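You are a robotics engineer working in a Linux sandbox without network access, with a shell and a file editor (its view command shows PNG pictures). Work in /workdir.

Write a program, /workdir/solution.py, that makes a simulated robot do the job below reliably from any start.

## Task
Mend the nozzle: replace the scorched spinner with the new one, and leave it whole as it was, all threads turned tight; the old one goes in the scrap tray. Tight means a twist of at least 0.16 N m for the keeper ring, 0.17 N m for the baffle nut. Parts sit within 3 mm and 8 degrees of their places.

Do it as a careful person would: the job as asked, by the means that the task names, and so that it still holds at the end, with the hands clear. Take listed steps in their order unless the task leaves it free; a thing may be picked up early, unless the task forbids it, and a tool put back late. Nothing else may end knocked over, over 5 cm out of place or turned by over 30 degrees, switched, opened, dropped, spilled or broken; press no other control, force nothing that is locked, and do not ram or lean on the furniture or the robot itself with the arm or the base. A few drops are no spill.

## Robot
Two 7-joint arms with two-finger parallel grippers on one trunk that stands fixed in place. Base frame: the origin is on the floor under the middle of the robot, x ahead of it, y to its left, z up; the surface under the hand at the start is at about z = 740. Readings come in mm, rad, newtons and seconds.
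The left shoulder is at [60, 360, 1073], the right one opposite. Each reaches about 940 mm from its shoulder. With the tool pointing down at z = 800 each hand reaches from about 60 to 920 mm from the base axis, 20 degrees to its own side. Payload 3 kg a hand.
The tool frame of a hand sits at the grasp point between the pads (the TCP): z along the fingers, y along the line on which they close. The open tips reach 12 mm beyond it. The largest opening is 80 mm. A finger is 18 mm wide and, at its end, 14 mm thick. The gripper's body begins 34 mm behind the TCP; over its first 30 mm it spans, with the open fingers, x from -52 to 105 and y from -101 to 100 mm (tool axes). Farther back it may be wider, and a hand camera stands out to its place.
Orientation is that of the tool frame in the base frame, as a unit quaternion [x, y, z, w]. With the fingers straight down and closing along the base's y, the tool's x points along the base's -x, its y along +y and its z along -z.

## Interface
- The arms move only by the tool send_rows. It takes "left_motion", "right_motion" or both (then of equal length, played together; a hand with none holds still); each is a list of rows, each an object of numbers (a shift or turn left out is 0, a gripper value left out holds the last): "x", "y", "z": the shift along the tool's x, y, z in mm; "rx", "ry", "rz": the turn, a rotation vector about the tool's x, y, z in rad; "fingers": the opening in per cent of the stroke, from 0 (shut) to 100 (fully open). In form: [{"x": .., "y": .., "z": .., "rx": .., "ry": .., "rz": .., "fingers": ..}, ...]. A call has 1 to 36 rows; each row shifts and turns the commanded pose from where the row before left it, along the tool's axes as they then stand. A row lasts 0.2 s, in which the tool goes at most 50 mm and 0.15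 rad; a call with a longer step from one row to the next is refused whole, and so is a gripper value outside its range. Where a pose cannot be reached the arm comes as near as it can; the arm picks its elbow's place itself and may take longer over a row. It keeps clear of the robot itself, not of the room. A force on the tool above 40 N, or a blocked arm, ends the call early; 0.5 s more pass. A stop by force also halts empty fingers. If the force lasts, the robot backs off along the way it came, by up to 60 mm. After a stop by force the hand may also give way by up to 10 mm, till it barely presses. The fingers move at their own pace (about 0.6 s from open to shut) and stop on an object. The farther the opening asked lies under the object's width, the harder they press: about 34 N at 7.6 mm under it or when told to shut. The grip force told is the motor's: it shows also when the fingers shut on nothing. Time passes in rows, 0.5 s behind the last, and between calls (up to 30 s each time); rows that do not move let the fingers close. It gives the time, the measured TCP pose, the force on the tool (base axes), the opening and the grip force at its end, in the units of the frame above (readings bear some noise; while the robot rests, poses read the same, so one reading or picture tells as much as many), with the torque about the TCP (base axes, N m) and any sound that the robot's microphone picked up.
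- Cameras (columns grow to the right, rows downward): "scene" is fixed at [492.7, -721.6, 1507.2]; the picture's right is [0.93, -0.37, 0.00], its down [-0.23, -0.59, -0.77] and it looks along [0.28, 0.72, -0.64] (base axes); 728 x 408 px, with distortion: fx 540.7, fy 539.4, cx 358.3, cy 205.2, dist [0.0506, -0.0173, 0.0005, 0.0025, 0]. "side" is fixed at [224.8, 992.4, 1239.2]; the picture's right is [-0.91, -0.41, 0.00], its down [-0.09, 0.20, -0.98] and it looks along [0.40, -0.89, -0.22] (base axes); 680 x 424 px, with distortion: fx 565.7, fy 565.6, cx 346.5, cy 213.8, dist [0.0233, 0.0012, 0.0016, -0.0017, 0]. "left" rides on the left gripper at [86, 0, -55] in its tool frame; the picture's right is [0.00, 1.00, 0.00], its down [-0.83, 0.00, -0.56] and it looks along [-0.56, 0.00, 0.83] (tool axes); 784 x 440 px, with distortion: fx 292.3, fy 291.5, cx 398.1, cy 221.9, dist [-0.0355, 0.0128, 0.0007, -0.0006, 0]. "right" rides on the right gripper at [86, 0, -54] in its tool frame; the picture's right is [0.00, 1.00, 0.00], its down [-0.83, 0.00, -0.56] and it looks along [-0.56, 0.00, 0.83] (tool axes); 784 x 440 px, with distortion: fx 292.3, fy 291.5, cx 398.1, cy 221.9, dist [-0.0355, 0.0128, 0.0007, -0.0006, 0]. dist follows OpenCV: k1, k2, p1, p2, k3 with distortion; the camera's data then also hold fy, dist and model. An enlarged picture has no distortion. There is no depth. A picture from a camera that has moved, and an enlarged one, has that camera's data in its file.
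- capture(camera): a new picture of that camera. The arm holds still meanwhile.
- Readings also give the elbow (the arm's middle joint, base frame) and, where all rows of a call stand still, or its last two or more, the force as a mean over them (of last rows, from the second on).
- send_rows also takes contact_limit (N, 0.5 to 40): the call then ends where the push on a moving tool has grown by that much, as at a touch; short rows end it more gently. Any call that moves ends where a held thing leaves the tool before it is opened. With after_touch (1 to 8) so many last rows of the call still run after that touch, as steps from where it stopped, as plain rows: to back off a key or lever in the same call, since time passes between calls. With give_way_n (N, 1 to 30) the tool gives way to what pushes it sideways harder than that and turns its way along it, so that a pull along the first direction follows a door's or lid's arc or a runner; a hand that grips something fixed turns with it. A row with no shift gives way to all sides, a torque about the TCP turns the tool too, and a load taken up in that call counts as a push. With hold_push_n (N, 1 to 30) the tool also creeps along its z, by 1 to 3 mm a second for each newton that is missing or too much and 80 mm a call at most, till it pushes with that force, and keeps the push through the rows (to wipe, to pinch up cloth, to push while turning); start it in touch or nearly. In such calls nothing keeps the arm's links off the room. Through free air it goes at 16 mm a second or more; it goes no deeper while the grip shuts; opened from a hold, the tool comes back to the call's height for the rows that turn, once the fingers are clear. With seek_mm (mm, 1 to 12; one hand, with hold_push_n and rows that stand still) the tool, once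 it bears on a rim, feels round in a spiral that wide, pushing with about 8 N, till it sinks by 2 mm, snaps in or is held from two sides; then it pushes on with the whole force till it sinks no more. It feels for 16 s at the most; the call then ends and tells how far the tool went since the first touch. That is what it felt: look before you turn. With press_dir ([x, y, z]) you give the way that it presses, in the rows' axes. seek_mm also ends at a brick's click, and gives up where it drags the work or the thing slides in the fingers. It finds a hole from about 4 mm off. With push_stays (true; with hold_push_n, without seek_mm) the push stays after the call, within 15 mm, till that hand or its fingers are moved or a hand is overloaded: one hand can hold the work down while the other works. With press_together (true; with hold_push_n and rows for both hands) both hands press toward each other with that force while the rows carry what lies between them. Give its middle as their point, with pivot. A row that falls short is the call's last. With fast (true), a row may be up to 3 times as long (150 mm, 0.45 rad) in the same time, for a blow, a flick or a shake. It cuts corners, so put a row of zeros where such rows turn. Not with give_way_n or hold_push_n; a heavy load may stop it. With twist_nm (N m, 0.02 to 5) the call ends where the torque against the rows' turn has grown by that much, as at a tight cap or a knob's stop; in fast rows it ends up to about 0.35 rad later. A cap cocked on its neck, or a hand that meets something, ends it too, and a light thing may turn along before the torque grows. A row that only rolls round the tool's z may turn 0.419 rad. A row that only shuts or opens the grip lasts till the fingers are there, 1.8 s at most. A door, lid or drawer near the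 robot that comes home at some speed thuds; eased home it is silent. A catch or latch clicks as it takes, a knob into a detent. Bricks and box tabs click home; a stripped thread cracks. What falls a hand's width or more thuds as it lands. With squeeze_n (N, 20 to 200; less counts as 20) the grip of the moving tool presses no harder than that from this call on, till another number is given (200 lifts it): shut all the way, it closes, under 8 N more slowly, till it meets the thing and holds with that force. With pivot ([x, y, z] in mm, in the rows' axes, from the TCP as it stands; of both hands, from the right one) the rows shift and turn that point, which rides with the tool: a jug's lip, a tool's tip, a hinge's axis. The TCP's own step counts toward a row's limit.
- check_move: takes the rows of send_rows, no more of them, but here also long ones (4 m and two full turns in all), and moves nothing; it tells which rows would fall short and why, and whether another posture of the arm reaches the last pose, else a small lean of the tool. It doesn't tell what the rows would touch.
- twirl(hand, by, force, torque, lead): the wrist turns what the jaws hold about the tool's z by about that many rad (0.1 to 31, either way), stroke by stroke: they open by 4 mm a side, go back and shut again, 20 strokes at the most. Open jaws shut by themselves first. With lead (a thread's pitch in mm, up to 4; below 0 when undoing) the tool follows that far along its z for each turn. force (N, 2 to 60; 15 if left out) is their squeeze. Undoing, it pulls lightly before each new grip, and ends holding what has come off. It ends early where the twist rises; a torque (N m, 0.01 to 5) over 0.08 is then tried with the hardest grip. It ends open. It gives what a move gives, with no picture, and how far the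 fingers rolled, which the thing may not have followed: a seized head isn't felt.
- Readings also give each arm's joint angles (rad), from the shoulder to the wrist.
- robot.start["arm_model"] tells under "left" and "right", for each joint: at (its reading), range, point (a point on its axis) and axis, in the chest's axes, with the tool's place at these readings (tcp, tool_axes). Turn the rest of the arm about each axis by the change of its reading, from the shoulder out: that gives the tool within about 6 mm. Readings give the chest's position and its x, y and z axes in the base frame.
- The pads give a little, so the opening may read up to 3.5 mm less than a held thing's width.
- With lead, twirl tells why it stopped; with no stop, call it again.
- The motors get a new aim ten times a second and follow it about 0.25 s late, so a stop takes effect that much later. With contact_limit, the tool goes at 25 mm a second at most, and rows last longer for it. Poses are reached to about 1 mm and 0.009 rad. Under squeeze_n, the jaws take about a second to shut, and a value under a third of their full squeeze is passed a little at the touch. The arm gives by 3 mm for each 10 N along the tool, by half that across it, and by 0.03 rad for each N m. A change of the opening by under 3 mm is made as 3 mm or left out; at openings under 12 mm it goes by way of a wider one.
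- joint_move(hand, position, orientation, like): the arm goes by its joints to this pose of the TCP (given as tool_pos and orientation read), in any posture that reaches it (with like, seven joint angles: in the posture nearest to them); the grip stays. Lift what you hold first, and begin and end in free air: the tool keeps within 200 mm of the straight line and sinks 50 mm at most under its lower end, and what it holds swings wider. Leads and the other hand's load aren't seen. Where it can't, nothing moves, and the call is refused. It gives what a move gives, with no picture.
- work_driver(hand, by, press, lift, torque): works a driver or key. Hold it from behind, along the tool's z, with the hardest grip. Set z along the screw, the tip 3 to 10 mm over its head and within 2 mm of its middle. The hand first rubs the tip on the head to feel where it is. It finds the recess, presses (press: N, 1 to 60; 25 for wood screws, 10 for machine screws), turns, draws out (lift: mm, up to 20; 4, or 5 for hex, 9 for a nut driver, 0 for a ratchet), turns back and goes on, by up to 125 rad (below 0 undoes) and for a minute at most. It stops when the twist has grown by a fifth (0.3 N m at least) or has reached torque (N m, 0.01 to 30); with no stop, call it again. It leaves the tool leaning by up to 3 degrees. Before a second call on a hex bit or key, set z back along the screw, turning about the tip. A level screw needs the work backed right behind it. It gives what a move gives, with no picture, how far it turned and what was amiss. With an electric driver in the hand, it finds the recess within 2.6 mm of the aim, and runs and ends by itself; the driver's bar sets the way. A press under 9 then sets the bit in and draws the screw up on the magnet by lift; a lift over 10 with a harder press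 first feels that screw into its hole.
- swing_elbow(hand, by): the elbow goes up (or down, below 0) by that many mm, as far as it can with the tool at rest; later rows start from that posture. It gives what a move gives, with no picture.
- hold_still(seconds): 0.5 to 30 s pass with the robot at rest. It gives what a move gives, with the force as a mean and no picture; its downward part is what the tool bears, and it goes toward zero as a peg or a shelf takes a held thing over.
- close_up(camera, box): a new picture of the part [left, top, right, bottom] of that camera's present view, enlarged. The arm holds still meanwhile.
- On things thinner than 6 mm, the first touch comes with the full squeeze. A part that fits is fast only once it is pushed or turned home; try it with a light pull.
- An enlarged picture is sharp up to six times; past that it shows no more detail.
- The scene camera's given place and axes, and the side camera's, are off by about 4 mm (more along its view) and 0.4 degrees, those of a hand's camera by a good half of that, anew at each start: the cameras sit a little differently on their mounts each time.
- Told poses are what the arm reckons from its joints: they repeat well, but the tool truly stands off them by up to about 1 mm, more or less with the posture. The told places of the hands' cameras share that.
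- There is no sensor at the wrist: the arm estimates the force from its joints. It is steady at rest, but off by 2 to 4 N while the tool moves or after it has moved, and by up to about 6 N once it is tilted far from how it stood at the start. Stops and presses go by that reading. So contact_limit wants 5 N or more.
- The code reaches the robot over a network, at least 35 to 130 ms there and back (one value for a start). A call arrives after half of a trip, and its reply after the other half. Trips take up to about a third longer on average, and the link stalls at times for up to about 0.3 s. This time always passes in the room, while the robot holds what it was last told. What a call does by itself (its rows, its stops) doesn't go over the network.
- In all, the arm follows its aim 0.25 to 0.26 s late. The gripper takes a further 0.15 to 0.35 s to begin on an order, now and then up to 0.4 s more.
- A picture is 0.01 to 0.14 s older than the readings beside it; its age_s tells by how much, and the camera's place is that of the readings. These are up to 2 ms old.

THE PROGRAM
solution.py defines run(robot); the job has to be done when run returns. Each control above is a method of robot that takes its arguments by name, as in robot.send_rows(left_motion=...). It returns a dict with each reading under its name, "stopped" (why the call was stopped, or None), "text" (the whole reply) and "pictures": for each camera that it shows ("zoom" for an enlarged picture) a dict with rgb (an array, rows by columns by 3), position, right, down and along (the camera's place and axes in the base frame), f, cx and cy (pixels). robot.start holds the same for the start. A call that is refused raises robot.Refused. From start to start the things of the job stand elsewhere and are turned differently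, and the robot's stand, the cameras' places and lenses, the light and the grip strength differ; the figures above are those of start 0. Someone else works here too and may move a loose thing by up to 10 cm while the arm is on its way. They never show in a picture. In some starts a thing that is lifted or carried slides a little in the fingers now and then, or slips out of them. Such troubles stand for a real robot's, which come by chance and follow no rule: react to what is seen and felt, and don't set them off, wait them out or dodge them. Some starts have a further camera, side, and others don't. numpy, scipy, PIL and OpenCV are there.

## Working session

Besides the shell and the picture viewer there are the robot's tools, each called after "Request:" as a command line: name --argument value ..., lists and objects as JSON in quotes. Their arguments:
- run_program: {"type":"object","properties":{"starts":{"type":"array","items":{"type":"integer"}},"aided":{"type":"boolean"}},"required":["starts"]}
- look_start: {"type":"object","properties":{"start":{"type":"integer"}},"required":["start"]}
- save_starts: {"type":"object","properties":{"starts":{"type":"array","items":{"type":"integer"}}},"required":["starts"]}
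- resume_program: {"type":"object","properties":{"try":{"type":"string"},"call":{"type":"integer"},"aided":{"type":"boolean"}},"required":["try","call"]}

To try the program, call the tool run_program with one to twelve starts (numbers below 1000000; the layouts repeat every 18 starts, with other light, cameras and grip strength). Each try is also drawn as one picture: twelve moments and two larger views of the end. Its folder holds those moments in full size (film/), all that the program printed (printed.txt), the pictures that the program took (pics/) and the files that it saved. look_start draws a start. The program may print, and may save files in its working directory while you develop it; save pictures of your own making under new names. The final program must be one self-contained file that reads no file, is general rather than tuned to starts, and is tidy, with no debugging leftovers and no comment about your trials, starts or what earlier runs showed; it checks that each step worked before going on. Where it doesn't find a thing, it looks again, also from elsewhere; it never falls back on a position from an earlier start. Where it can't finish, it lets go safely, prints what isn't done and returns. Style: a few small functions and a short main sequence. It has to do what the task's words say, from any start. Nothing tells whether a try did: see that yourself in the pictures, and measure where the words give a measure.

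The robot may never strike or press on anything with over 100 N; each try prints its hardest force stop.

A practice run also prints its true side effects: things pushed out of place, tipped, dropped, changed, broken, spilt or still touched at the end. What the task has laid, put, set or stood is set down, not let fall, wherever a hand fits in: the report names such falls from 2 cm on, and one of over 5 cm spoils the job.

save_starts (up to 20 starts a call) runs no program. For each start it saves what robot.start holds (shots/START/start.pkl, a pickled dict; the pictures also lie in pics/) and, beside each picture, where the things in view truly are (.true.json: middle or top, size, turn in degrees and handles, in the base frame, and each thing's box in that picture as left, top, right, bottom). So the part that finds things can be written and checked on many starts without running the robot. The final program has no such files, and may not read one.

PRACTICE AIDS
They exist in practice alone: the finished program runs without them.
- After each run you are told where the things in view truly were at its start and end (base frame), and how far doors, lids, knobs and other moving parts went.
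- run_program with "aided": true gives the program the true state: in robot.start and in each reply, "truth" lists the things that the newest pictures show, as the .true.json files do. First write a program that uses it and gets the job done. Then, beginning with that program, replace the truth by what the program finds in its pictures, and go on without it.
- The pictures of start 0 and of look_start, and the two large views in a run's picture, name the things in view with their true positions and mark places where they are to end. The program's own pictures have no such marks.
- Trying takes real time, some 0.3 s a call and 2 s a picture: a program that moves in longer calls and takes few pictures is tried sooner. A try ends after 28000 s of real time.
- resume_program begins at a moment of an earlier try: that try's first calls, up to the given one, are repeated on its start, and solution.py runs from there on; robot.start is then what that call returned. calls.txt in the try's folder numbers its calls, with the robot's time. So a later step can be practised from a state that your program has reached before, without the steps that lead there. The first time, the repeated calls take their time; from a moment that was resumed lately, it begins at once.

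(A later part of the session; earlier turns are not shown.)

Request:
run_program --starts '[100,101,102,103,104,105,106,107,108,109,110,111]' --aided true

```text
start 100: the program ran to its end; ended at 1110 s after 303 calls; force stops 0; side effects: none; picture: runs/027_start100/film.png
truly, at the start (base frame, mm): spinner middle [548.0, -133.0, 748.0], turned -115.0 degrees; baffle disc middle [660.0, -140.0, 909.0], turned -20.0 degrees; keeper ring middle [660.0, -140.0, 897.0], turned -20.0 degrees; baffle nut middle [660.0, -140.0, 919.0], turned -20.0 degrees; rubber bumper middle [660.0, -140.0, 883.0], turned -20.0 degrees; scrap top [707.0, 92.0, 744.0], turned -107.0 degrees; scrap tray middle [707.0, 92.0, 755.0], turned -107.0 degrees
truly, at the end (base frame, mm): spinner middle [660.0, -140.0, 888.0], turned -133.0 degrees; baffle disc middle [660.0, -139.0, 909.0], turned 66.0 degrees; keeper ring middle [660.0, -140.0, 897.0], turned 166.0 degrees; baffle nut middle [660.0, -140.0, 919.0], turned 142.0 degrees; rubber bumper middle [660.0, -140.0, 883.0], turned -32.0 degrees; scorched spinner middle [710.0, 96.0, 752.0], turned -2.0 degrees; scrap top [707.0, 92.0, 744.0], turned -107.0 degrees
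.0] yaw 0.30 lean -0.00 F [-1.1, -1.7, 0.3] gap 23.8 
    #281 1074s send_ right=1 squee=200 [514.0, -246.5, 796.1] yaw 0.30 lean -0.00 F [-1.1, -1.2, 0.4] gap 9.2 
 lift rubber bumper #281
    #282 1075s send_ right=3 [513.7, -246.8, 815.8] yaw 0.30 lean -0.00 F [-0.8, -0.3, -1.6] gap 9.2 
 insert rubber bumper #282
    #283 1078s send_ right=11 [513.9, -247.0, 998.8] yaw 0.30 lean -0.00 F [-0.2, 0.6, -0.9] gap 9.2 
    #284 1080s send_ right=5 [660.7, -114.5, 1002.1] yaw 0.01 lean 0.00 F [-0.6, 0.3, -0.4] gap 9.2 
  FIT29 insert rubber bumper [ 660.17 -138.45  946.7 ] score 0.59 d_guess [-0.6   1.85  0.  ] err [ 0.17 -0.45  0.7 ] tilt 1 yaw -29.0
    #287 1082s send_ right=3 [660.7, -115.4, 988.3] yaw 0.00 lean 0.00 F [-1.4, 0.0, 0.4] gap 9.2 
    #288 1088s send_ right=25 conta=6 [660.2, -114.6, 938.6] yaw 0.00 lean 0.00 F [-0.5, 0.7, 0.2] gap 9.2 
    #289 1089s send_ right=1 [660.3, -114.7, 939.0] yaw -0.01 lean 0.00 F [-0.4, 0.5, 0.6] gap 21.3 
put_on rubber bumper #289
    #290 1090s send_ right=2 [660.4, -114.9, 952.4] yaw -0.01 lean 0.00 F [-1.1, -0.7, 0.3] gap 21.3 
    #291 1091s send_ right=1 [659.9, -139.2, 964.9] yaw 0.01 lean -0.00 F [-2.3, 0.0, 0.4] gap 21.3 
  FIT30 inspect rubber bumper [ 659.85 -139.9   858.  ] score 0.78 d_guess [ -0.25  -0.4  -14.5 ] err [-0.15  0.1   1.  ] tilt 0 yaw -32.0
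 grasp rubber bumper #293
    #294 1093s send_ right=1 [660.0, -138.7, 964.9] yaw 0.01 lean -0.00 F [-2.2, 0.2, 0.4] gap 73.7 
    #295 1096s send_ right=9 conta=10 [660.2, -139.5, 924.3] yaw -0.00 lean -0.00 F [-0.9, 0.2, 0.4] gap 73.7 
    #296 1098s send_ right=7 conta=8 [659.8, -139.5, 898.8] yaw -0.00 lean -0.00 F [-0.8, -1.1, 0.9] gap 73.7 
    #297 1099s send_ right=1 squee=200 [659.7, -139.5, 898.9] yaw -0.00 lean -0.00 F [-0.9, -0.9, 0.9] gap 57.9 
 press_home rubber bumper #297
    #298 1103s send_ right=17 conta=24 [659.6, -139.6, 898.0] yaw -0.00 lean -0.00 F [-0.1, -1.5, 1.3] gap 57.6 >> heard: snap / stopped in row 15 (right hand): touch
    #299 1104s send_ right=1 [659.7, -139.5, 898.0] yaw -0.00 lean 0.00 F [-0.4, -1.5, 0.8] gap 79.6 
put_on rubber bumper #299
    #300 1106s send_ right=4 [661.4, -139.1, 964.8] yaw -0.00 lean 0.00 F [-0.7, 0.8, -1.7] gap 79.6 
  FIT31 inspect rubber bumper [ 659.95 -139.75  856.8 ] score 0.75 d_guess [ -0.15  -0.25 -15.7 ] err [-0.05  0.25  0.8 ] tilt 0 yaw -32.0
    #303 1110s send_ right=11 [403.3, -470.0, 1092.0] yaw 0.00 lean 0.00 F [-1.5, -1.3, -0.5] gap 79.6 
END sim 1110 s, real 502 s, cpu 7

start 101: the program ran to its end; ended at 1078 s after 344 calls; force stops 0; side effects: none; picture: runs/027_start101/film.png
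truly, at the start (base frame, mm): spinner middle [774.0, -218.0, 748.0], turned -48.0 degrees; baffle disc middle [760.0, -90.0, 909.0], turned -20.0 degrees; keeper ring middle [760.0, -90.0, 897.0], turned -20.0 degrees; baffle nut middle [760.0, -90.0, 919.0], turned -20.0 degrees; rubber bumper middle [760.0, -90.0, 883.0], turned -20.0 degrees; scrap top [752.0, 150.0, 744.0], turned -57.0 degrees
truly, at the end (base frame, mm): spinner middle [760.0, -89.0, 888.0], turned -98.0 degrees; baffle disc middle [759.0, -90.0, 909.0], turned -20.0 degrees; keeper ring middle [760.0, -90.0, 897.0], turned 165.0 degrees; baffle nut middle [760.0, -90.0, 919.0], turned 140.0 degrees; rubber bumper middle [760.0, -90.0, 883.0], turned -27.0 degrees; scorched spinner middle [759.0, 144.0, 752.0], turned 82.0 degrees; scrap top [752.0, 150.0, 744.0], turned -57.0 degrees
conta=8 [571.5, -133.6, 795.7] yaw 0.45 lean -0.00 F [-0.2, -2.9, -1.8] gap 23.5 
    #322 1041s send_ right=1 squee=200 [571.5, -133.4, 795.8] yaw 0.45 lean -0.00 F [0.2, -2.9, -1.7] gap 9.2 
 lift rubber bumper #322
    #323 1042s send_ right=3 [570.7, -133.2, 815.7] yaw 0.45 lean -0.00 F [-0.2, -1.5, -1.9] gap 9.2 
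 insert rubber bumper #323
    #324 1045s send_ right=11 [571.3, -133.6, 998.7] yaw 0.45 lean -0.00 F [0.9, -1.7, -3.8] gap 9.2 
    #325 1048s send_ right=6 [760.6, -64.9, 1001.3] yaw 0.01 lean 0.00 F [1.8, -2.8, -2.0] gap 9.2 
  FIT39 insert rubber bumper [760.19 -88.9  947.6 ] score 0.52 d_guess [0.  1.8 1.4] err [0.19 1.1  0.6 ] tilt 2 yaw -28.0
    #328 1050s send_ right=3 [760.6, -63.8, 988.3] yaw 0.01 lean 0.00 F [0.8, -2.6, -2.5] gap 9.2 
    #329 1056s send_ right=25 conta=6 [761.0, -63.4, 938.2] yaw 0.01 lean 0.00 F [-0.2, -2.2, -2.0] gap 9.2 
    #330 1057s send_ right=1 [761.0, -63.4, 938.3] yaw -0.00 lean 0.00 F [-0.5, -2.2, -0.7] gap 21.2 
put_on rubber bumper #330
    #331 1058s send_ right=2 [760.9, -63.6, 952.6] yaw -0.00 lean 0.00 F [0.7, -2.3, -2.9] gap 21.2 
    #332 1059s send_ right=1 [759.9, -88.7, 965.5] yaw -0.00 lean -0.00 F [0.6, -3.2, 0.1] gap 21.2 
  FIT40 inspect rubber bumper [760.25 -89.4  857.95] score 0.76 d_guess [  0.15   0.4  -14.55] err [ 0.25 -0.4   0.95] tilt 0 yaw -27.0
 grasp rubber bumper #334
    #335 1062s send_ right=1 [759.9, -89.9, 965.3] yaw -0.00 lean 0.00 F [0.3, -3.4, 0.2] gap 74.4 
    #336 1064s send_ right=9 conta=10 [760.0, -90.7, 924.0] yaw -0.00 lean -0.00 F [0.7, -2.4, 0.5] gap 74.4 
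    #337 1066s send_ right=7 conta=8 [760.0, -90.2, 898.8] yaw -0.00 lean 0.00 F [0.9, -2.2, -1.3] gap 74.4 
    #338 1068s send_ right=1 squee=200 [760.0, -90.2, 898.7] yaw -0.00 lean 0.00 F [1.0, -2.3, -1.5] gap 58.4 
 press_home rubber bumper #338
    #339 1072s send_ right=17 conta=24 [760.3, -89.6, 897.4] yaw -0.00 lean -0.00 F [-0.1, -2.8, 0.9] gap 58.4 >> heard: snap / stopped in row 17 (right hand): touch
    #340 1073s send_ right=1 [760.3, -90.0, 896.7] yaw -0.00 lean -0.00 F [1.1, -2.5, -1.3] gap 80.0 
put_on rubber bumper #340
    #341 1074s send_ right=4 [760.1, -90.1, 965.5] yaw -0.00 lean 0.00 F [1.5, -1.7, -0.1] gap 80.0 
  FIT41 inspect rubber bumper [760.5  -89.55 856.75] score 0.73 d_guess [  0.4    0.25 -15.75] err [0.5  0.45 0.75] tilt 0 yaw -27.0
    #344 1078s send_ right=14 [401.3, -472.0, 1090.3] yaw 0.01 lean -0.00 F [2.8, -2.1, -1.0] gap 80.0 
END sim 1078 s, real 500 s, cpu 10

start 102: the program ran to its end; ended at 1217 s after 327 calls; force stops 0; side effects: none; picture: runs/027_start102/film.png
truly, at the start (base frame, mm): spinner middle [517.0, 83.0, 748.0], turned 5.0 degrees; baffle disc middle [660.0, -40.0, 909.0], turned -20.0 degrees; keeper ring middle [660.0, -40.0, 897.0], turned -20.0 degrees; baffle nut middle [660.0, -40.0, 919.0], turned -20.0 degrees; rubber bumper middle [660.0, -40.0, 883.0], turned -20.0 degrees; scorched spinner middle [660.0, -40.0, 888.0], turned -20.0 degrees; scrap top [728.0, 221.0, 744.0], turned -76.0 degrees; scrap tray middle [728.0, 221.0, 755.0], turned -76.0 degrees
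truly, at the end (base frame, mm): spinner middle [660.0, -40.0, 888.0], turned -38.0 degrees; baffle disc middle [660.0, -40.0, 909.0], turned -20.0 degrees; keeper ring middle [660.0, -40.0, 897.0], turned 145.0 degrees; baffle nut middle [660.0, -40.0, 919.0], turned 141.0 degrees; rubber bumper middle [660.0, -40.0, 883.0], turned -16.0 degrees; scorched spinner middle [734.0, 218.0, 752.0], turned 6.0 degrees; scrap top [728.0, 221.0, 744.0], turned -76.0 degrees
2s send_ right=7 conta=8 [552.1, -176.4, 795.9] yaw 0.30 lean -0.00 F [-0.3, 1.5, -0.1] gap 23.8 
    #305 1183s send_ right=1 squee=200 [552.0, -176.9, 796.0] yaw 0.30 lean 0.00 F [-0.1, 2.1, -0.7] gap 9.4 
 lift rubber bumper #305
    #306 1184s send_ right=3 [551.7, -177.3, 815.9] yaw 0.30 lean 0.00 F [2.2, 0.8, -1.1] gap 9.4 
 insert rubber bumper #306
    #307 1187s send_ right=11 [551.3, -176.2, 999.5] yaw 0.30 lean 0.00 F [-0.3, 1.9, 0.2] gap 9.4 
    #308 1189s send_ right=5 [659.9, -13.1, 1000.4] yaw 0.01 lean -0.00 F [-1.6, 1.9, -1.2] gap 9.4 
  FIT30 insert rubber bumper [661.51 -36.9  946.2 ] score 0.43 d_guess [2.25 2.   1.4 ] err [0.51 1.1  0.2 ] tilt 2 yaw -17.0
    #311 1190s send_ right=3 [660.1, -14.4, 989.5] yaw 0.01 lean -0.00 F [-1.2, 0.4, -0.4] gap 9.4 
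    #312 1196s send_ right=25 conta=6 [660.2, -13.7, 939.3] yaw 0.01 lean -0.00 F [-2.4, 1.0, -0.2] gap 9.4 
    #313 1197s send_ right=1 [660.2, -13.7, 939.3] yaw -0.00 lean -0.00 F [-2.5, 1.6, -0.5] gap 21.1 
put_on rubber bumper #313
    #314 1198s send_ right=2 [660.1, -13.5, 952.1] yaw -0.00 lean -0.00 F [0.0, 2.4, -0.9] gap 21.1 
    #315 1199s send_ right=1 [660.0, -39.9, 965.8] yaw -0.00 lean 0.01 F [-0.1, 1.1, -0.9] gap 21.1 
  FIT31 inspect rubber bumper [660.4  -39.55 857.2 ] score 0.77 d_guess [  0.4    0.15 -15.  ] err [0.4  0.45 0.2 ] tilt 0 yaw -17.0
 grasp rubber bumper #317
    #318 1200s send_ right=1 [659.9, -39.5, 965.7] yaw -0.00 lean 0.01 F [-0.1, 1.2, -1.0] gap 74.5 
    #319 1203s send_ right=9 conta=10 [660.2, -39.7, 923.4] yaw 0.00 lean 0.01 F [-0.3, 0.2, 1.7] gap 74.5 
    #320 1205s send_ right=7 conta=8 [659.9, -39.6, 898.0] yaw -0.00 lean -0.00 F [0.8, 1.7, 0.6] gap 74.5 
    #321 1206s send_ right=1 squee=200 [660.0, -39.6, 898.0] yaw -0.00 lean -0.00 F [0.7, 1.7, 0.5] gap 58.1 
 press_home rubber bumper #321
    #322 1210s send_ right=17 conta=24 [660.3, -39.8, 896.8] yaw -0.00 lean -0.01 F [1.2, 1.1, 0.4] gap 58.1 >> heard: snap / stopped in row 17 (right hand): touch
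    #323 1212s send_ right=1 [660.3, -39.9, 896.7] yaw -0.00 lean -0.01 F [1.2, 1.3, 0.2] gap 80.0 
put_on rubber bumper #323
    #324 1213s send_ right=4 [659.9, -40.0, 965.0] yaw -0.00 lean 0.00 F [0.1, 2.5, -0.5] gap 80.0 
  FIT32 inspect rubber bumper [660.4  -39.7  856.05] score 0.76 d_guess [  0.4    0.   -16.15] err [0.4  0.3  0.05] tilt 0 yaw -16.0
    #327 1217s send_ right=13 [401.5, -470.3, 1089.6] yaw 0.00 lean 0.01 F [0.2, 3.4, 0.2] gap 80.0 
END sim 1217 s, real 533 s, cpu 8

start 103: the program ran to its end; ended at 609 s after 216 calls; force stops 0; side effects: none; picture: runs/027_start103/film.png
truly, at the start (base frame, mm): spinner middle [571.0, 132.0, 748.0], turned 45.0 degrees; baffle disc middle [660.0, -90.0, 909.0], turned -20.0 degrees; keeper ring middle [660.0, -90.0, 897.0], turned -20.0 degrees; baffle nut middle [660.0, -90.0, 919.0], turned -20.0 degrees; rubber bumper middle [660.0, -90.0, 883.0], turned -20.0 degrees; scorched spinner middle [660.0, -90.0, 888.0], turned -20.0 degrees; scrap top [718.0, 156.0, 744.0], turned -110.0 degrees; scrap tray middle [718.0, 156.0, 755.0], turned -110.0 degrees; leaflet middle [920.0, 13.0, 873.0], turned -95.0 degrees
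truly, at the end (base frame, mm): spinner middle [660.0, -89.0, 888.0], turned 2.0 degrees; baffle disc middle [660.0, -361.0, 744.0], turned -13.0 degrees; keeper ring middle [602.0, -138.0, 759.0], turned 174.0 degrees; baffle nut middle [515.0, 32.0, 746.0], turned -153.0 degrees; rubber bumper middle [572.0, -258.0, 767.0], turned -11.0 degrees; scorched spinner middle [719.0, 152.0, 752.0], turned 6.0 degrees; scrap top [718.0, 156.0, 744.0], turned -110.0 degrees
end_ right=10 [485.5, -156.9, 973.4] yaw 0.15 lean -0.00 F [-0.8, -0.3, -2.3] gap 36.9 
    #203 595s send_ right=5 [617.6, -106.9, 972.3] yaw 0.04 lean 0.01 F [-3.0, -0.2, -0.3] gap 0.0 >> heard: thud / stopped in row 4 (right hand): the held thing left the tool; the commanded pose is now the measured one
keeper ring: it slipped out of the fingers
 empty_hands #203
put_on keeper ring #203
 search keeper ring #203
    #204 597s send_ right=4 [559.2, -130.6, 1079.9] yaw 0.00 lean 0.14 F [-0.5, 0.6, 0.1] gap 0.0 
    #206 599s send_ right=6 [520.1, 90.1, 1079.5] yaw -0.00 lean 0.15 F [-1.4, -0.6, -0.9] gap 0.0 
  FIT20 search keeper ring [ 789.4 -198.   740.1] score 0.60 d_guess [-0.6  2.   0. ] err [187.4 -60.  -11.4] tilt 90 yaw 174.0
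      alt [-0. -0. -1.] [ 790.25 -198.75  740.1 ] score 0.49 err [188.25 -60.75 -11.4 ]
    #209 602s send_ right=12 [599.5, -380.6, 1079.1] yaw 0.00 lean 0.15 F [-1.4, 0.9, 0.4] gap 0.0 
  FIT21 search keeper ring [742.6  84.6 740.1] score 0.57 d_guess [0.6 0.6 0. ] err [140.6 222.6 -11.4] tilt 90 yaw 174.0
      alt [-0. -0. -1.] [743.15  85.6  740.1 ] score 0.47 err [141.15 223.6  -11.4 ]
    #212 605s send_ right=7 [700.3, -150.7, 1078.3] yaw -0.00 lean 0.15 F [-2.8, -0.1, -0.4] gap 0.0 
  FIT22 search keeper ring [682.35 -53.7  740.1 ] score 0.43 d_guess [ 0.35 -1.7   0.  ] err [ 80.35  84.3  -11.4 ] tilt 90 yaw 174.0
      alt [-0. -0. -1.] [681.85 -52.85 740.1 ] score 0.44 err [ 79.85  85.15 -11.4 ]
  FIT23 search keeper ring [ 610.65 -137.4   740.1 ] score 0.28 d_guess [10.65  0.6   0.  ] err [  8.65   0.6  -11.4 ] tilt 90 yaw 174.0
      alt [-0.1  -0.99  0.  ] [ 600.45 -138.25  740.1 ] score 0.75 err [-1.55 -0.25  0.1 ]
 choose keeper ring #215
keeper ring: no pose of the hand has room there
 empty_hands #215
put_on keeper ring #215
 choose keeper ring #215
keeper ring: no pose of the hand has room there
 empty_hands #215
put_on keeper ring #215
 choose keeper ring #215
keeper ring: no pose of the hand has room there
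 empty_hands #215
put_on keeper ring #215
 choose keeper ring #215
keeper ring: no pose of the hand has room there
 empty_hands #215
put_on keeper ring #215
 choose keeper ring #215
keeper ring: no pose of the hand has room there
 empty_hands #215
    #216 609s send_ right=11 [399.6, -469.7, 1088.7] yaw 0.00 lean -0.00 F [-2.0, 1.0, -0.7] gap 0.0 
Not done: put on - keeper ring
Not done: put on - baffle disc
Not done: put on - baffle nut
Not done: put on - rubber bumper
END sim 609 s, real 279 s, cpu 7

start 104: the program ran to its end; ended at 1015 s after 316 calls; force stops 0; side effects: none; picture: runs/027_start104/film.png
truly, at the start (base frame, mm): spinner middle [626.0, 7.0, 748.0], turned -69.0 degrees; baffle disc middle [710.0, -90.0, 909.0], turned -20.0 degrees; keeper ring middle [710.0, -90.0, 897.0], turned -20.0 degrees; baffle nut middle [710.0, -90.0, 919.0], turned -20.0 degrees; rubber bumper middle [710.0, -90.0, 883.0], turned -20.0 degrees; scrap top [762.0, 192.0, 744.0], turned -58.0 degrees; scrap tray middle [762.0, 192.0, 755.0], turned -58.0 degrees
truly, at the end (base frame, mm): spinner middle [710.0, -90.0, 888.0], turned -69.0 degrees; baffle disc middle [710.0, -90.0, 909.0], turned -20.0 degrees; keeper ring middle [710.0, -90.0, 897.0], turned -18.0 degrees; baffle nut middle [710.0, -90.0, 919.0], turned 140.0 degrees; rubber bumper middle [710.0, -90.0, 883.0], turned -19.0 degrees; scorched spinner middle [765.0, 191.0, 752.0], turned 51.0 degrees; scrap top [762.0, 192.0, 744.0], turned -58.0 degrees
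conta=8 [579.6, -210.8, 795.3] yaw 0.30 lean -0.00 F [-2.2, -0.9, 3.5] gap 23.6 
    #294 982s send_ right=1 squee=200 [579.4, -210.8, 795.4] yaw 0.30 lean -0.00 F [-2.7, -0.7, 3.5] gap 9.4 
 lift rubber bumper #294
    #295 983s send_ right=2 [579.2, -210.7, 815.0] yaw 0.30 lean -0.00 F [-1.1, -1.7, -0.8] gap 9.4 
 insert rubber bumper #295
    #296 985s send_ right=11 [579.4, -209.9, 998.7] yaw 0.30 lean 0.00 F [-3.1, 0.2, -0.4] gap 9.4 
    #297 987s send_ right=5 [709.4, -63.5, 1000.8] yaw -0.00 lean -0.00 F [-3.1, -1.4, 2.0] gap 9.4 
  FIT30 insert rubber bumper [709.41 -86.85 947.  ] score 0.49 d_guess [-0.55  2.45  1.3 ] err [-0.59  1.15  1.  ] tilt 2 yaw -19.0
    #300 988s send_ right=3 [709.6, -64.5, 988.1] yaw 0.00 lean 0.00 F [-0.9, -0.7, 2.3] gap 9.4 
    #301 994s send_ right=25 conta=6 [709.6, -64.0, 937.6] yaw 0.00 lean 0.00 F [-1.5, -0.4, 3.3] gap 9.4 
    #302 995s send_ right=1 [709.8, -64.0, 937.8] yaw -0.00 lean -0.00 F [-1.4, -0.4, 3.9] gap 21.4 
put_on rubber bumper #302
    #303 996s send_ right=2 [709.3, -64.0, 950.9] yaw 0.00 lean 0.00 F [-2.5, -1.4, 1.0] gap 21.4 
    #304 997s send_ right=1 [709.9, -90.7, 965.0] yaw -0.00 lean -0.00 F [-2.1, -0.4, 2.7] gap 21.4 
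  FIT31 inspect rubber bumper [709.8  -89.8  857.65] score 0.76 d_guess [ -0.4    0.4  -14.45] err [-0.2   0.2   0.65] tilt 0 yaw -19.0
 grasp rubber bumper #306
    #307 999s send_ right=1 [709.8, -90.6, 965.3] yaw 0.00 lean -0.00 F [-1.7, -0.1, 3.0] gap 74.2 
    #308 1001s send_ right=9 conta=10 [709.9, -90.0, 923.3] yaw 0.00 lean -0.00 F [-0.1, -1.9, 3.7] gap 74.2 
    #309 1003s send_ right=7 conta=8 [709.5, -90.0, 899.0] yaw -0.00 lean -0.00 F [-1.9, -1.9, 3.0] gap 74.2 
    #310 1005s send_ right=1 squee=200 [709.5, -90.0, 899.0] yaw -0.00 lean -0.00 F [-1.8, -2.0, 3.0] gap 58.6 
 press_home rubber bumper #310
    #311 1008s send_ right=17 conta=24 [709.5, -90.1, 897.9] yaw -0.00 lean -0.00 F [-2.4, -2.5, 3.5] gap 58.6 >> heard: snap / stopped in row 13 (right hand): touch
    #312 1009s send_ right=1 [709.5, -90.1, 897.8] yaw -0.00 lean -0.00 F [-1.5, -2.0, 2.7] gap 79.6 
put_on rubber bumper #312
    #313 1010s send_ right=4 [710.8, -90.0, 965.7] yaw 0.00 lean 0.01 F [-1.8, -1.6, 0.9] gap 79.6 
  FIT32 inspect rubber bumper [709.95 -90.05 856.9 ] score 0.76 d_guess [ -0.25   0.15 -15.2 ] err [-0.05 -0.05  0.9 ] tilt 0 yaw -19.0
    #316 1015s send_ right=13 [402.8, -470.2, 1090.0] yaw 0.00 lean 0.00 F [-1.4, 0.9, 1.7] gap 79.6 
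END sim 1015 s, real 437 s, cpu 8

start 105: the program ran to its end; ended at 977 s after 303 calls; force stops 0; side effects: none; picture: runs/027_start105/film.png
truly, at the start (base frame, mm): spinner middle [451.0, -130.0, 748.0], turned 122.0 degrees; baffle disc middle [660.0, -190.0, 909.0], turned -20.0 degrees; keeper ring middle [660.0, -190.0, 897.0], turned -20.0 degrees; baffle nut middle [660.0, -190.0, 919.0], turned -20.0 degrees; rubber bumper middle [660.0, -190.0, 883.0], turned -20.0 degrees; scrap top [739.0, 68.0, 744.0], turned -70.0 degrees; scrap tray middle [739.0, 68.0, 755.0], turned -70.0 degrees
truly, at the end (base frame, mm): spinner middle [660.0, -190.0, 888.0], turned 88.0 degrees; baffle disc middle [659.0, -190.0, 909.0], turned -64.0 degrees; keeper ring middle [660.0, -190.0, 897.0], turned 166.0 degrees; baffle nut middle [660.0, -190.0, 919.0], turned 144.0 degrees; rubber bumper middle [660.0, -190.0, 883.0], turned -17.0 degrees; scorched spinner middle [743.0, 70.0, 752.0], turned 37.0 degrees; scrap top [740.0, 69.0, 744.0], turned -69.0 degrees
nd_ right=7 conta=8 [584.9, 11.5, 794.9] yaw 0.60 lean 0.00 F [-0.1, 0.4, -0.3] gap 23.8 
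    #281 945s send_ right=1 squee=200 [585.0, 11.6, 795.2] yaw 0.61 lean 0.00 F [0.2, 0.3, 0.1] gap 9.1 
 lift rubber bumper #281
    #282 946s send_ right=2 [584.5, 11.7, 814.4] yaw 0.61 lean 0.00 F [0.5, -0.7, -2.3] gap 9.1 
 insert rubber bumper #282
    #283 949s send_ right=11 [584.2, 10.9, 997.5] yaw 0.60 lean -0.00 F [1.4, -1.1, -1.3] gap 9.1 
    #284 950s send_ right=5 [659.3, -164.1, 1000.0] yaw 0.01 lean -0.00 F [-0.1, -0.1, -1.6] gap 9.1 
  FIT31 insert rubber bumper [ 660.38 -187.85  947.85] score 0.40 d_guess [1.05 2.05 2.65] err [0.38 2.15 1.85] tilt 3 yaw -19.0
    #287 952s send_ right=3 [660.5, -163.6, 987.7] yaw -0.00 lean -0.00 F [-0.4, 0.2, -0.8] gap 9.1 
    #288 957s send_ right=25 conta=6 [660.4, -163.7, 940.5] yaw -0.00 lean -0.00 F [-0.2, 0.2, -0.9] gap 9.1 
    #289 958s send_ right=1 [660.5, -163.7, 940.5] yaw -0.00 lean -0.00 F [-0.1, 0.2, 0.0] gap 21.0 
put_on rubber bumper #289
    #290 959s send_ right=2 [660.0, -163.8, 952.0] yaw -0.00 lean -0.00 F [-0.6, -0.4, -1.8] gap 21.0 
    #291 960s send_ right=1 [660.5, -188.6, 965.8] yaw 0.01 lean 0.00 F [0.4, -0.2, -1.1] gap 21.0 
  FIT32 inspect rubber bumper [ 660.  -189.2  858.2] score 0.78 d_guess [  0.    0.4 -14. ] err [0.  0.8 1.2] tilt 0 yaw -18.0
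 grasp rubber bumper #293
    #294 962s send_ right=1 [659.8, -189.9, 966.1] yaw 0.01 lean 0.00 F [0.6, -0.7, -1.2] gap 73.8 
    #295 964s send_ right=9 conta=10 [660.2, -191.2, 925.2] yaw -0.00 lean 0.00 F [-0.4, 0.3, -0.4] gap 73.8 
    #296 966s send_ right=7 conta=8 [660.4, -190.0, 899.9] yaw -0.00 lean -0.00 F [0.0, 0.1, -1.1] gap 73.8 
    #297 968s send_ right=1 squee=200 [660.5, -190.1, 899.9] yaw -0.00 lean -0.00 F [0.4, -0.4, -1.7] gap 58.1 
 press_home rubber bumper #297
    #298 971s send_ right=17 conta=24 [660.4, -189.6, 898.8] yaw -0.00 lean -0.00 F [1.1, -1.2, 0.6] gap 58.1 >> heard: snap / stopped in row 15 (right hand): touch
    #299 972s send_ right=1 [660.3, -189.5, 898.7] yaw -0.00 lean -0.00 F [1.4, -0.9, -0.2] gap 80.1 
put_on rubber bumper #299
    #300 974s send_ right=4 [659.7, -189.7, 965.3] yaw -0.00 lean -0.00 F [1.3, -0.1, -1.3] gap 80.1 
  FIT33 inspect rubber bumper [ 659.9  -189.35  856.55] score 0.76 d_guess [ -0.1    0.25 -15.65] err [-0.1   0.65  0.55] tilt 0 yaw -17.0
    #303 977s send_ right=11 [401.0, -470.3, 1090.5] yaw -0.00 lean 0.00 F [0.1, -0.6, -1.5] gap 80.1 
END sim 977 s, real 439 s, cpu 8

start 106: the program ran to its end; ended at 1169 s after 323 calls; force stops 0; side effects: none; picture: runs/027_start106/film.png
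truly, at the start (base frame, mm): spinner middle [629.0, -176.0, 748.0], turned -114.0 degrees; baffle disc middle [710.0, -90.0, 909.0], turned -20.0 degrees; keeper ring middle [710.0, -90.0, 897.0], turned -20.0 degrees; baffle nut middle [710.0, -90.0, 919.0], turned -20.0 degrees; rubber bumper middle [710.0, -90.0, 883.0], turned -20.0 degrees; scrap top [719.0, 81.0, 744.0], turned 103.0 degrees
truly, at the end (base frame, mm): spinner middle [710.0, -90.0, 888.0], turned -107.0 degrees; baffle disc middle [710.0, -90.0, 909.0], turned -20.0 degrees; keeper ring middle [710.0, -90.0, 897.0], turned 162.0 degrees; baffle nut middle [710.0, -90.0, 919.0], turned 138.0 degrees; rubber bumper middle [710.0, -90.0, 883.0], turned -16.0 degrees; scorched spinner middle [721.0, 84.0, 752.0], turned 23.0 degrees; scrap top [719.0, 81.0, 744.0], turned 103.0 degrees
1, 0.4, 0.4] gap 8.9 
 lift rubber bumper #300
    #301 1119s send_ right=2 [506.0, -61.3, 814.9] yaw 0.60 lean 0.01 F [-0.5, 0.0, -1.2] gap 8.9 
 insert rubber bumper #301
    #302 1122s send_ right=11 [505.7, -61.7, 996.7] yaw 0.60 lean 0.01 F [0.7, 0.8, -0.1] gap 8.9 
    #303 1124s send_ right=6 [709.6, -63.7, 1000.3] yaw -0.00 lean -0.01 F [-0.3, -0.3, -2.7] gap 8.9 
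  FIT30 insert rubber bumper [710.41 -89.9  946.6 ] score 0.40 d_guess [ 0.8 -0.4  0.4] err [ 0.41 -0.9  -0.4 ] tilt 3 yaw -20.0
    #306 1125s send_ right=3 [709.3, -63.2, 987.6] yaw -0.00 lean -0.01 F [0.0, 1.9, -0.1] gap 8.9 
    #307 1131s send_ right=25 conta=6 [710.2, -62.8, 941.2] yaw -0.00 lean -0.01 F [-0.3, 1.1, 0.3] gap 8.9 
    #308 1148s send_ right=3 hold_=8 seek_=5 [709.6, -59.9, 937.1] yaw -0.00 lean -0.00 F [-11.9, -5.5, 8.8] gap 8.9 >> the right tool went since the first touch: [-0.7, 3.2, -0.1]
    #309 1150s send_ right=1 [709.5, -60.0, 937.1] yaw -0.00 lean -0.00 F [-0.4, -0.3, 0.3] gap 20.8 
put_on rubber bumper #309
    #310 1151s send_ right=2 [712.4, -59.1, 948.8] yaw 0.01 lean -0.01 F [1.6, -0.2, -0.4] gap 20.8 
    #311 1152s send_ right=1 [711.4, -89.1, 963.3] yaw 0.01 lean -0.01 F [-0.9, -0.7, -0.4] gap 20.8 
  FIT31 inspect rubber bumper [710.   -89.35 857.65] score 0.77 d_guess [  0.1    0.25 -14.35] err [0.   0.65 0.65] tilt 0 yaw -16.0
 grasp rubber bumper #313
    #314 1154s send_ right=1 [711.5, -88.9, 963.8] yaw 0.01 lean -0.01 F [1.2, 1.1, 0.0] gap 74.2 
    #315 1156s send_ right=9 conta=10 [711.1, -89.4, 922.5] yaw 0.01 lean -0.01 F [-0.6, -1.1, 0.6] gap 74.2 
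    #316 1158s send_ right=7 conta=8 [710.1, -89.3, 898.4] yaw -0.00 lean 0.00 F [0.4, 0.6, 1.5] gap 74.2 
    #317 1160s send_ right=1 squee=200 [710.0, -89.3, 898.1] yaw -0.00 lean 0.00 F [-0.1, 0.4, 0.4] gap 58.4 
 press_home rubber bumper #317
    #318 1163s send_ right=17 conta=24 [710.0, -89.6, 897.1] yaw 0.00 lean -0.00 F [-0.5, 1.0, 1.0] gap 58.4 >> heard: snap / stopped in row 13 (right hand): touch
    #319 1164s send_ right=1 [709.9, -89.6, 897.1] yaw -0.00 lean 0.00 F [-0.3, 1.3, 0.7] gap 79.9 
put_on rubber bumper #319
    #320 1166s send_ right=4 [709.9, -89.3, 965.0] yaw 0.00 lean 0.01 F [-1.5, -0.1, -1.3] gap 79.9 
  FIT32 inspect rubber bumper [710.05 -89.75 856.1 ] score 0.74 d_guess [  0.15  -0.15 -15.9 ] err [0.05 0.25 0.1 ] tilt 0 yaw -16.0
    #323 1169s send_ right=13 [400.1, -469.7, 1089.7] yaw 0.00 lean 0.00 F [0.5, 1.0, 0.7] gap 79.9 
END sim 1169 s, real 518 s, cpu 8

start 107: the program ran to its end; ended at 723 s after 368 calls; force stops 0; side effects: none; picture: runs/027_start107/film.png
truly, at the start (base frame, mm): spinner middle [697.0, 81.0, 748.0], turned -50.0 degrees; baffle disc middle [760.0, -40.0, 909.0], turned -20.0 degrees; keeper ring middle [760.0, -40.0, 897.0], turned -20.0 degrees; baffle nut middle [760.0, -40.0, 919.0], turned -20.0 degrees; rubber bumper middle [760.0, -40.0, 883.0], turned -20.0 degrees; scrap top [804.0, 217.0, 744.0], turned -56.0 degrees; scrap tray middle [804.0, 217.0, 755.0], turned -56.0 degrees
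truly, at the end (base frame, mm): spinner middle [697.0, 81.0, 748.0], turned -50.0 degrees; baffle disc middle [586.0, -126.0, 744.0], turned 7.0 degrees; keeper ring middle [763.0, -42.0, 904.0], turned 49.0 degrees; baffle nut middle [576.0, 7.0, 746.0], turned -161.0 degrees; rubber bumper middle [679.0, -212.0, 767.0], turned -3.0 degrees; scorched spinner middle [761.0, -40.0, 888.0], turned -20.0 degrees; scrap top [804.0, 217.0, 744.0], turned -56.0 degrees
.0
    #340 692s send_ right=6 [520.0, 89.2, 1080.3] yaw 0.00 lean 0.15 F [-1.0, 0.7, 0.2] gap 0.0 
  FIT81 search keeper ring [ 704.25 -247.4   740.5 ] score 0.31 d_guess [4.25 2.6  0.  ] err [ -58.75 -205.4  -156.  ] tilt 25 yaw 49.0
    #343 697s send_ right=12 [599.7, -378.1, 1081.7] yaw -0.00 lean 0.15 F [-2.1, 0.0, -1.3] gap 0.0 
  FIT82 search keeper ring [ 693.4 -185.6  740.5] score 0.28 d_guess [-0.6  0.4  0. ] err [ -69.6 -143.6 -156. ] tilt 25 yaw 49.0
    #346 699s send_ right=7 [699.4, -149.0, 1081.2] yaw -0.00 lean 0.15 F [-1.7, 0.0, -1.1] gap 0.0 
    #348 702s send_ right=8 [400.2, -131.1, 1080.7] yaw -0.00 lean 0.15 F [0.3, 2.0, -2.1] gap 0.0 
  FIT83 search keeper ring [751.85 210.25 740.5 ] score 0.32 d_guess [1.85 2.25 0.  ] err [ -11.15  252.25 -156.  ] tilt 25 yaw 49.0
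    #351 706s send_ right=10 [759.3, -40.7, 959.6] yaw 0.01 lean 0.00 F [-1.0, -0.3, -2.2] gap 0.0 
  FIT84 inspect keeper ring [759.8  -40.45 897.2 ] score 0.25 d_guess [-0.4   0.25 -0.6 ] err [-3.2   1.55  0.7 ] tilt 25 yaw 49.0
 search keeper ring #353
    #354 708s send_ right=7 [559.9, -131.1, 1079.9] yaw 0.00 lean 0.14 F [-0.1, 1.3, -0.9] gap 0.0 
  FIT85 search keeper ring [872.15 210.   740.5 ] score 0.30 d_guess [0.15 2.   0.  ] err [ 109.15  252.   -156.  ] tilt 25 yaw 49.0
    #357 711s send_ right=6 [520.0, 90.9, 1080.9] yaw 0.00 lean 0.15 F [-0.9, 0.1, -2.8] gap 0.0 
  FIT86 search keeper ring [ 703.   -249.85  740.5 ] score 0.30 d_guess [ 3.   -1.85  0.  ] err [ -60.   -207.85 -156.  ] tilt 25 yaw 49.0
    #360 714s send_ right=12 [600.2, -379.6, 1079.5] yaw 0.00 lean 0.15 F [-0.3, 1.3, -1.6] gap 0.0 
  FIT87 search keeper ring [ 693.2 -185.2  740.5] score 0.28 d_guess [-0.8  0.8  0. ] err [ -69.8 -143.2 -156. ] tilt 25 yaw 49.0
    #363 717s send_ right=7 [700.3, -150.0, 1080.1] yaw 0.00 lean 0.15 F [-1.1, 1.2, -0.6] gap 0.0 
    #365 720s send_ right=8 [399.7, -130.2, 1080.8] yaw 0.00 lean 0.15 F [0.5, 1.2, -0.2] gap 0.0 
  FIT88 search keeper ring [748.6 207.3 740.5] score 0.31 d_guess [-1.4 -0.7  0. ] err [ -14.4  249.3 -156. ] tilt 25 yaw 49.0
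keeper ring: it is nowhere to be seen
 empty_hands #367
    #368 723s send_ right=9 [399.5, -469.9, 1090.0] yaw -0.00 lean 0.01 F [0.1, -0.1, -2.0] gap 0.0 
Not done: take off - keeper ring
Not done: scrap - scorched spinner
Not done: put on - new spinner
Not done: put on - keeper ring
Not done: put on - baffle disc
Not done: put on - baffle nut
Not done: put on - rubber bumper
END sim 723 s, real 386 s, cpu 29

start 108: the program ran to its end; ended at 1167 s after 314 calls; force stops 0; side effects: none; picture: runs/027_start108/film.png
truly, at the start (base frame, mm): spinner middle [686.0, -49.0, 748.0], turned -42.0 degrees; baffle disc middle [760.0, -190.0, 909.0], turned -20.0 degrees; keeper ring middle [760.0, -190.0, 897.0], turned -20.0 degrees; baffle nut middle [760.0, -190.0, 919.0], turned -20.0 degrees; rubber bumper middle [760.0, -190.0, 883.0], turned -20.0 degrees; scrap top [828.0, -35.0, 744.0], turned 116.0 degrees
truly, at the end (base frame, mm): spinner middle [760.0, -190.0, 888.0], turned -42.0 degrees; baffle disc middle [760.0, -190.0, 909.0], turned 8.0 degrees; keeper ring middle [760.0, -190.0, 897.0], turned 145.0 degrees; baffle nut middle [760.0, -190.0, 919.0], turned 140.0 degrees; rubber bumper middle [760.0, -190.0, 883.0], turned -29.0 degrees; scorched spinner middle [829.0, -34.0, 752.0], turned 6.0 degrees; scrap top [828.0, -35.0, 744.0], turned 116.0 degrees
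yaw 0.45 lean -0.00 F [0.6, 1.4, -0.7] gap 23.8 
    #292 1132s send_ right=1 squee=200 [471.0, -179.9, 795.1] yaw 0.45 lean -0.00 F [-0.9, 0.1, -1.4] gap 9.0 
 lift rubber bumper #292
    #293 1133s send_ right=3 [470.7, -180.3, 814.7] yaw 0.45 lean -0.00 F [0.1, 0.6, -4.5] gap 9.0 
 insert rubber bumper #293
    #294 1136s send_ right=11 [471.2, -179.7, 998.9] yaw 0.45 lean -0.00 F [1.7, 1.0, -4.4] gap 9.0 
    #295 1138s send_ right=8 [760.1, -163.7, 1000.0] yaw 0.00 lean 0.00 F [-2.2, -0.3, -4.0] gap 9.0 
  FIT33 insert rubber bumper [ 758.9  -187.95  947.6 ] score 0.43 d_guess [-1.1   1.55  2.7 ] err [-1.1   1.05  1.6 ] tilt 2 yaw -31.0
    #298 1140s send_ right=3 [760.1, -163.8, 988.2] yaw -0.00 lean 0.00 F [1.3, -0.2, -2.3] gap 9.0 
    #299 1145s send_ right=25 conta=6 [760.4, -164.1, 937.9] yaw -0.00 lean 0.00 F [-0.5, -0.9, -1.4] gap 9.0 
    #300 1147s send_ right=1 [760.4, -164.1, 938.1] yaw -0.00 lean 0.00 F [-0.5, -0.9, -0.9] gap 21.2 
put_on rubber bumper #300
    #301 1148s send_ right=2 [760.0, -164.4, 951.3] yaw -0.00 lean 0.00 F [0.0, 1.1, -2.5] gap 21.2 
    #302 1149s send_ right=1 [759.9, -189.1, 964.6] yaw -0.00 lean 0.00 F [-0.5, -1.1, -3.6] gap 21.2 
  FIT34 inspect rubber bumper [ 759.75 -189.45  857.8 ] score 0.81 d_guess [ -0.15   0.15 -14.  ] err [-0.25  0.55  0.8 ] tilt 0 yaw -29.0
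 grasp rubber bumper #304
    #305 1150s send_ right=1 [760.1, -189.8, 964.4] yaw -0.00 lean 0.00 F [-0.8, 0.3, -2.3] gap 73.4 
    #306 1153s send_ right=9 conta=10 [760.1, -189.9, 923.6] yaw -0.00 lean 0.00 F [-2.3, 0.1, -3.6] gap 73.4 
    #307 1155s send_ right=7 conta=8 [760.2, -189.9, 897.7] yaw -0.00 lean 0.00 F [-1.9, -0.1, -1.1] gap 73.4 
    #308 1156s send_ right=1 squee=200 [760.3, -189.8, 897.9] yaw -0.00 lean 0.00 F [-1.8, 0.5, -1.0] gap 58.3 
 press_home rubber bumper #308
    #309 1161s send_ right=17 conta=24 [760.1, -189.5, 896.8] yaw -0.00 lean -0.00 F [0.2, -0.9, 1.1] gap 58.3 >> heard: snap / stopped in row 17 (right hand): touch
    #310 1162s send_ right=1 [759.9, -189.6, 895.6] yaw -0.00 lean -0.00 F [0.1, 1.3, -1.7] gap 80.0 
put_on rubber bumper #310
    #311 1163s send_ right=4 [759.7, -190.0, 964.2] yaw -0.00 lean -0.00 F [-0.4, 1.1, -3.8] gap 80.0 
  FIT35 inspect rubber bumper [ 759.5  -189.45  856.45] score 0.78 d_guess [ -0.4    0.15 -15.35] err [-0.5   0.55  0.45] tilt 0 yaw -29.0
    #314 1167s send_ right=12 [400.9, -470.8, 1090.6] yaw 0.00 lean -0.00 F [0.6, 1.3, -3.6] gap 80.0 
END sim 1167 s, real 513 s, cpu 8

start 109: the program ran to its end; ended at 1051 s after 320 calls; force stops 0; side effects: none; picture: runs/027_start109/film.png
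truly, at the start (base frame, mm): spinner middle [618.0, -155.0, 748.0], turned 56.0 degrees; baffle disc middle [660.0, -40.0, 909.0], turned -20.0 degrees; keeper ring middle [660.0, -40.0, 897.0], turned -20.0 degrees; baffle nut middle [660.0, -40.0, 919.0], turned -20.0 degrees; rubber bumper middle [660.0, -40.0, 883.0], turned -20.0 degrees; scrap top [549.0, 99.0, 744.0], turned -51.0 degrees
truly, at the end (base frame, mm): spinner middle [660.0, -40.0, 888.0], turned 132.0 degrees; baffle disc middle [660.0, -40.0, 909.0], turned -15.0 degrees; keeper ring middle [660.0, -40.0, 897.0], turned 162.0 degrees; baffle nut middle [660.0, -40.0, 919.0], turned 145.0 degrees; rubber bumper middle [660.0, -40.0, 883.0], turned -30.0 degrees; scorched spinner middle [553.0, 101.0, 752.0], turned 49.0 degrees; scrap top [549.0, 99.0, 744.0], turned -51.0 degrees
7 1015s send_ right=7 conta=8 [474.2, -98.3, 795.3] yaw 0.60 lean 0.00 F [1.0, -0.5, 0.5] gap 23.8 
    #298 1016s send_ right=1 squee=200 [474.2, -98.3, 795.3] yaw 0.60 lean 0.00 F [0.9, 0.0, 0.5] gap 9.1 
 lift rubber bumper #298
    #299 1017s send_ right=3 [474.3, -98.9, 815.5] yaw 0.60 lean 0.00 F [-0.3, 0.3, -0.6] gap 9.1 
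 insert rubber bumper #299
    #300 1020s send_ right=11 [474.7, -99.3, 997.4] yaw 0.60 lean 0.00 F [0.7, 0.2, -0.7] gap 9.1 
    #301 1022s send_ right=6 [660.3, -13.5, 1000.8] yaw 0.00 lean 0.00 F [-0.1, -0.6, -1.5] gap 9.1 
  FIT31 insert rubber bumper [664.43 -37.85 942.95] score 0.40 d_guess [ 4.2   1.45 -2.85] err [ 4.43  1.15 -3.05] tilt 3 yaw -29.0
    #304 1024s send_ right=3 [660.6, -14.4, 987.5] yaw 0.01 lean 0.00 F [0.4, -0.2, -0.5] gap 9.1 
    #305 1029s send_ right=25 conta=6 [659.8, -14.8, 940.9] yaw 0.01 lean 0.00 F [1.3, -0.6, 0.5] gap 9.1 
    #306 1030s send_ right=1 [659.7, -14.8, 940.9] yaw 0.01 lean 0.00 F [1.2, -0.5, 1.0] gap 21.3 
put_on rubber bumper #306
    #307 1031s send_ right=2 [660.5, -14.4, 953.2] yaw 0.01 lean 0.00 F [1.0, -0.6, -0.6] gap 21.3 
    #308 1032s send_ right=1 [660.2, -40.6, 965.1] yaw -0.00 lean 0.00 F [0.6, -0.2, -0.1] gap 21.3 
  FIT32 inspect rubber bumper [660.  -40.3 857.5] score 0.81 d_guess [ -0.4   0.4 -14.6] err [ 0.  -0.3  0.5] tilt 0 yaw -30.0
 grasp rubber bumper #310
    #311 1034s send_ right=1 [660.0, -40.8, 965.0] yaw -0.00 lean 0.00 F [0.6, -0.2, -0.4] gap 73.5 
    #312 1036s send_ right=9 conta=10 [660.3, -40.6, 923.8] yaw -0.00 lean 0.00 F [0.3, -1.1, 0.6] gap 73.5 
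    #313 1038s send_ right=7 conta=8 [660.3, -41.1, 899.0] yaw -0.00 lean -0.00 F [0.0, 0.0, -0.4] gap 73.5 
    #314 1040s send_ right=1 squee=200 [660.2, -41.0, 898.9] yaw 0.00 lean -0.00 F [-0.4, -0.4, 0.4] gap 58.1 
 press_home rubber bumper #314
    #315 1044s send_ right=17 conta=24 [660.1, -40.5, 897.6] yaw 0.00 lean -0.01 F [0.3, -0.1, 0.4] gap 58.1 >> heard: snap / stopped in row 17 (right hand): touch
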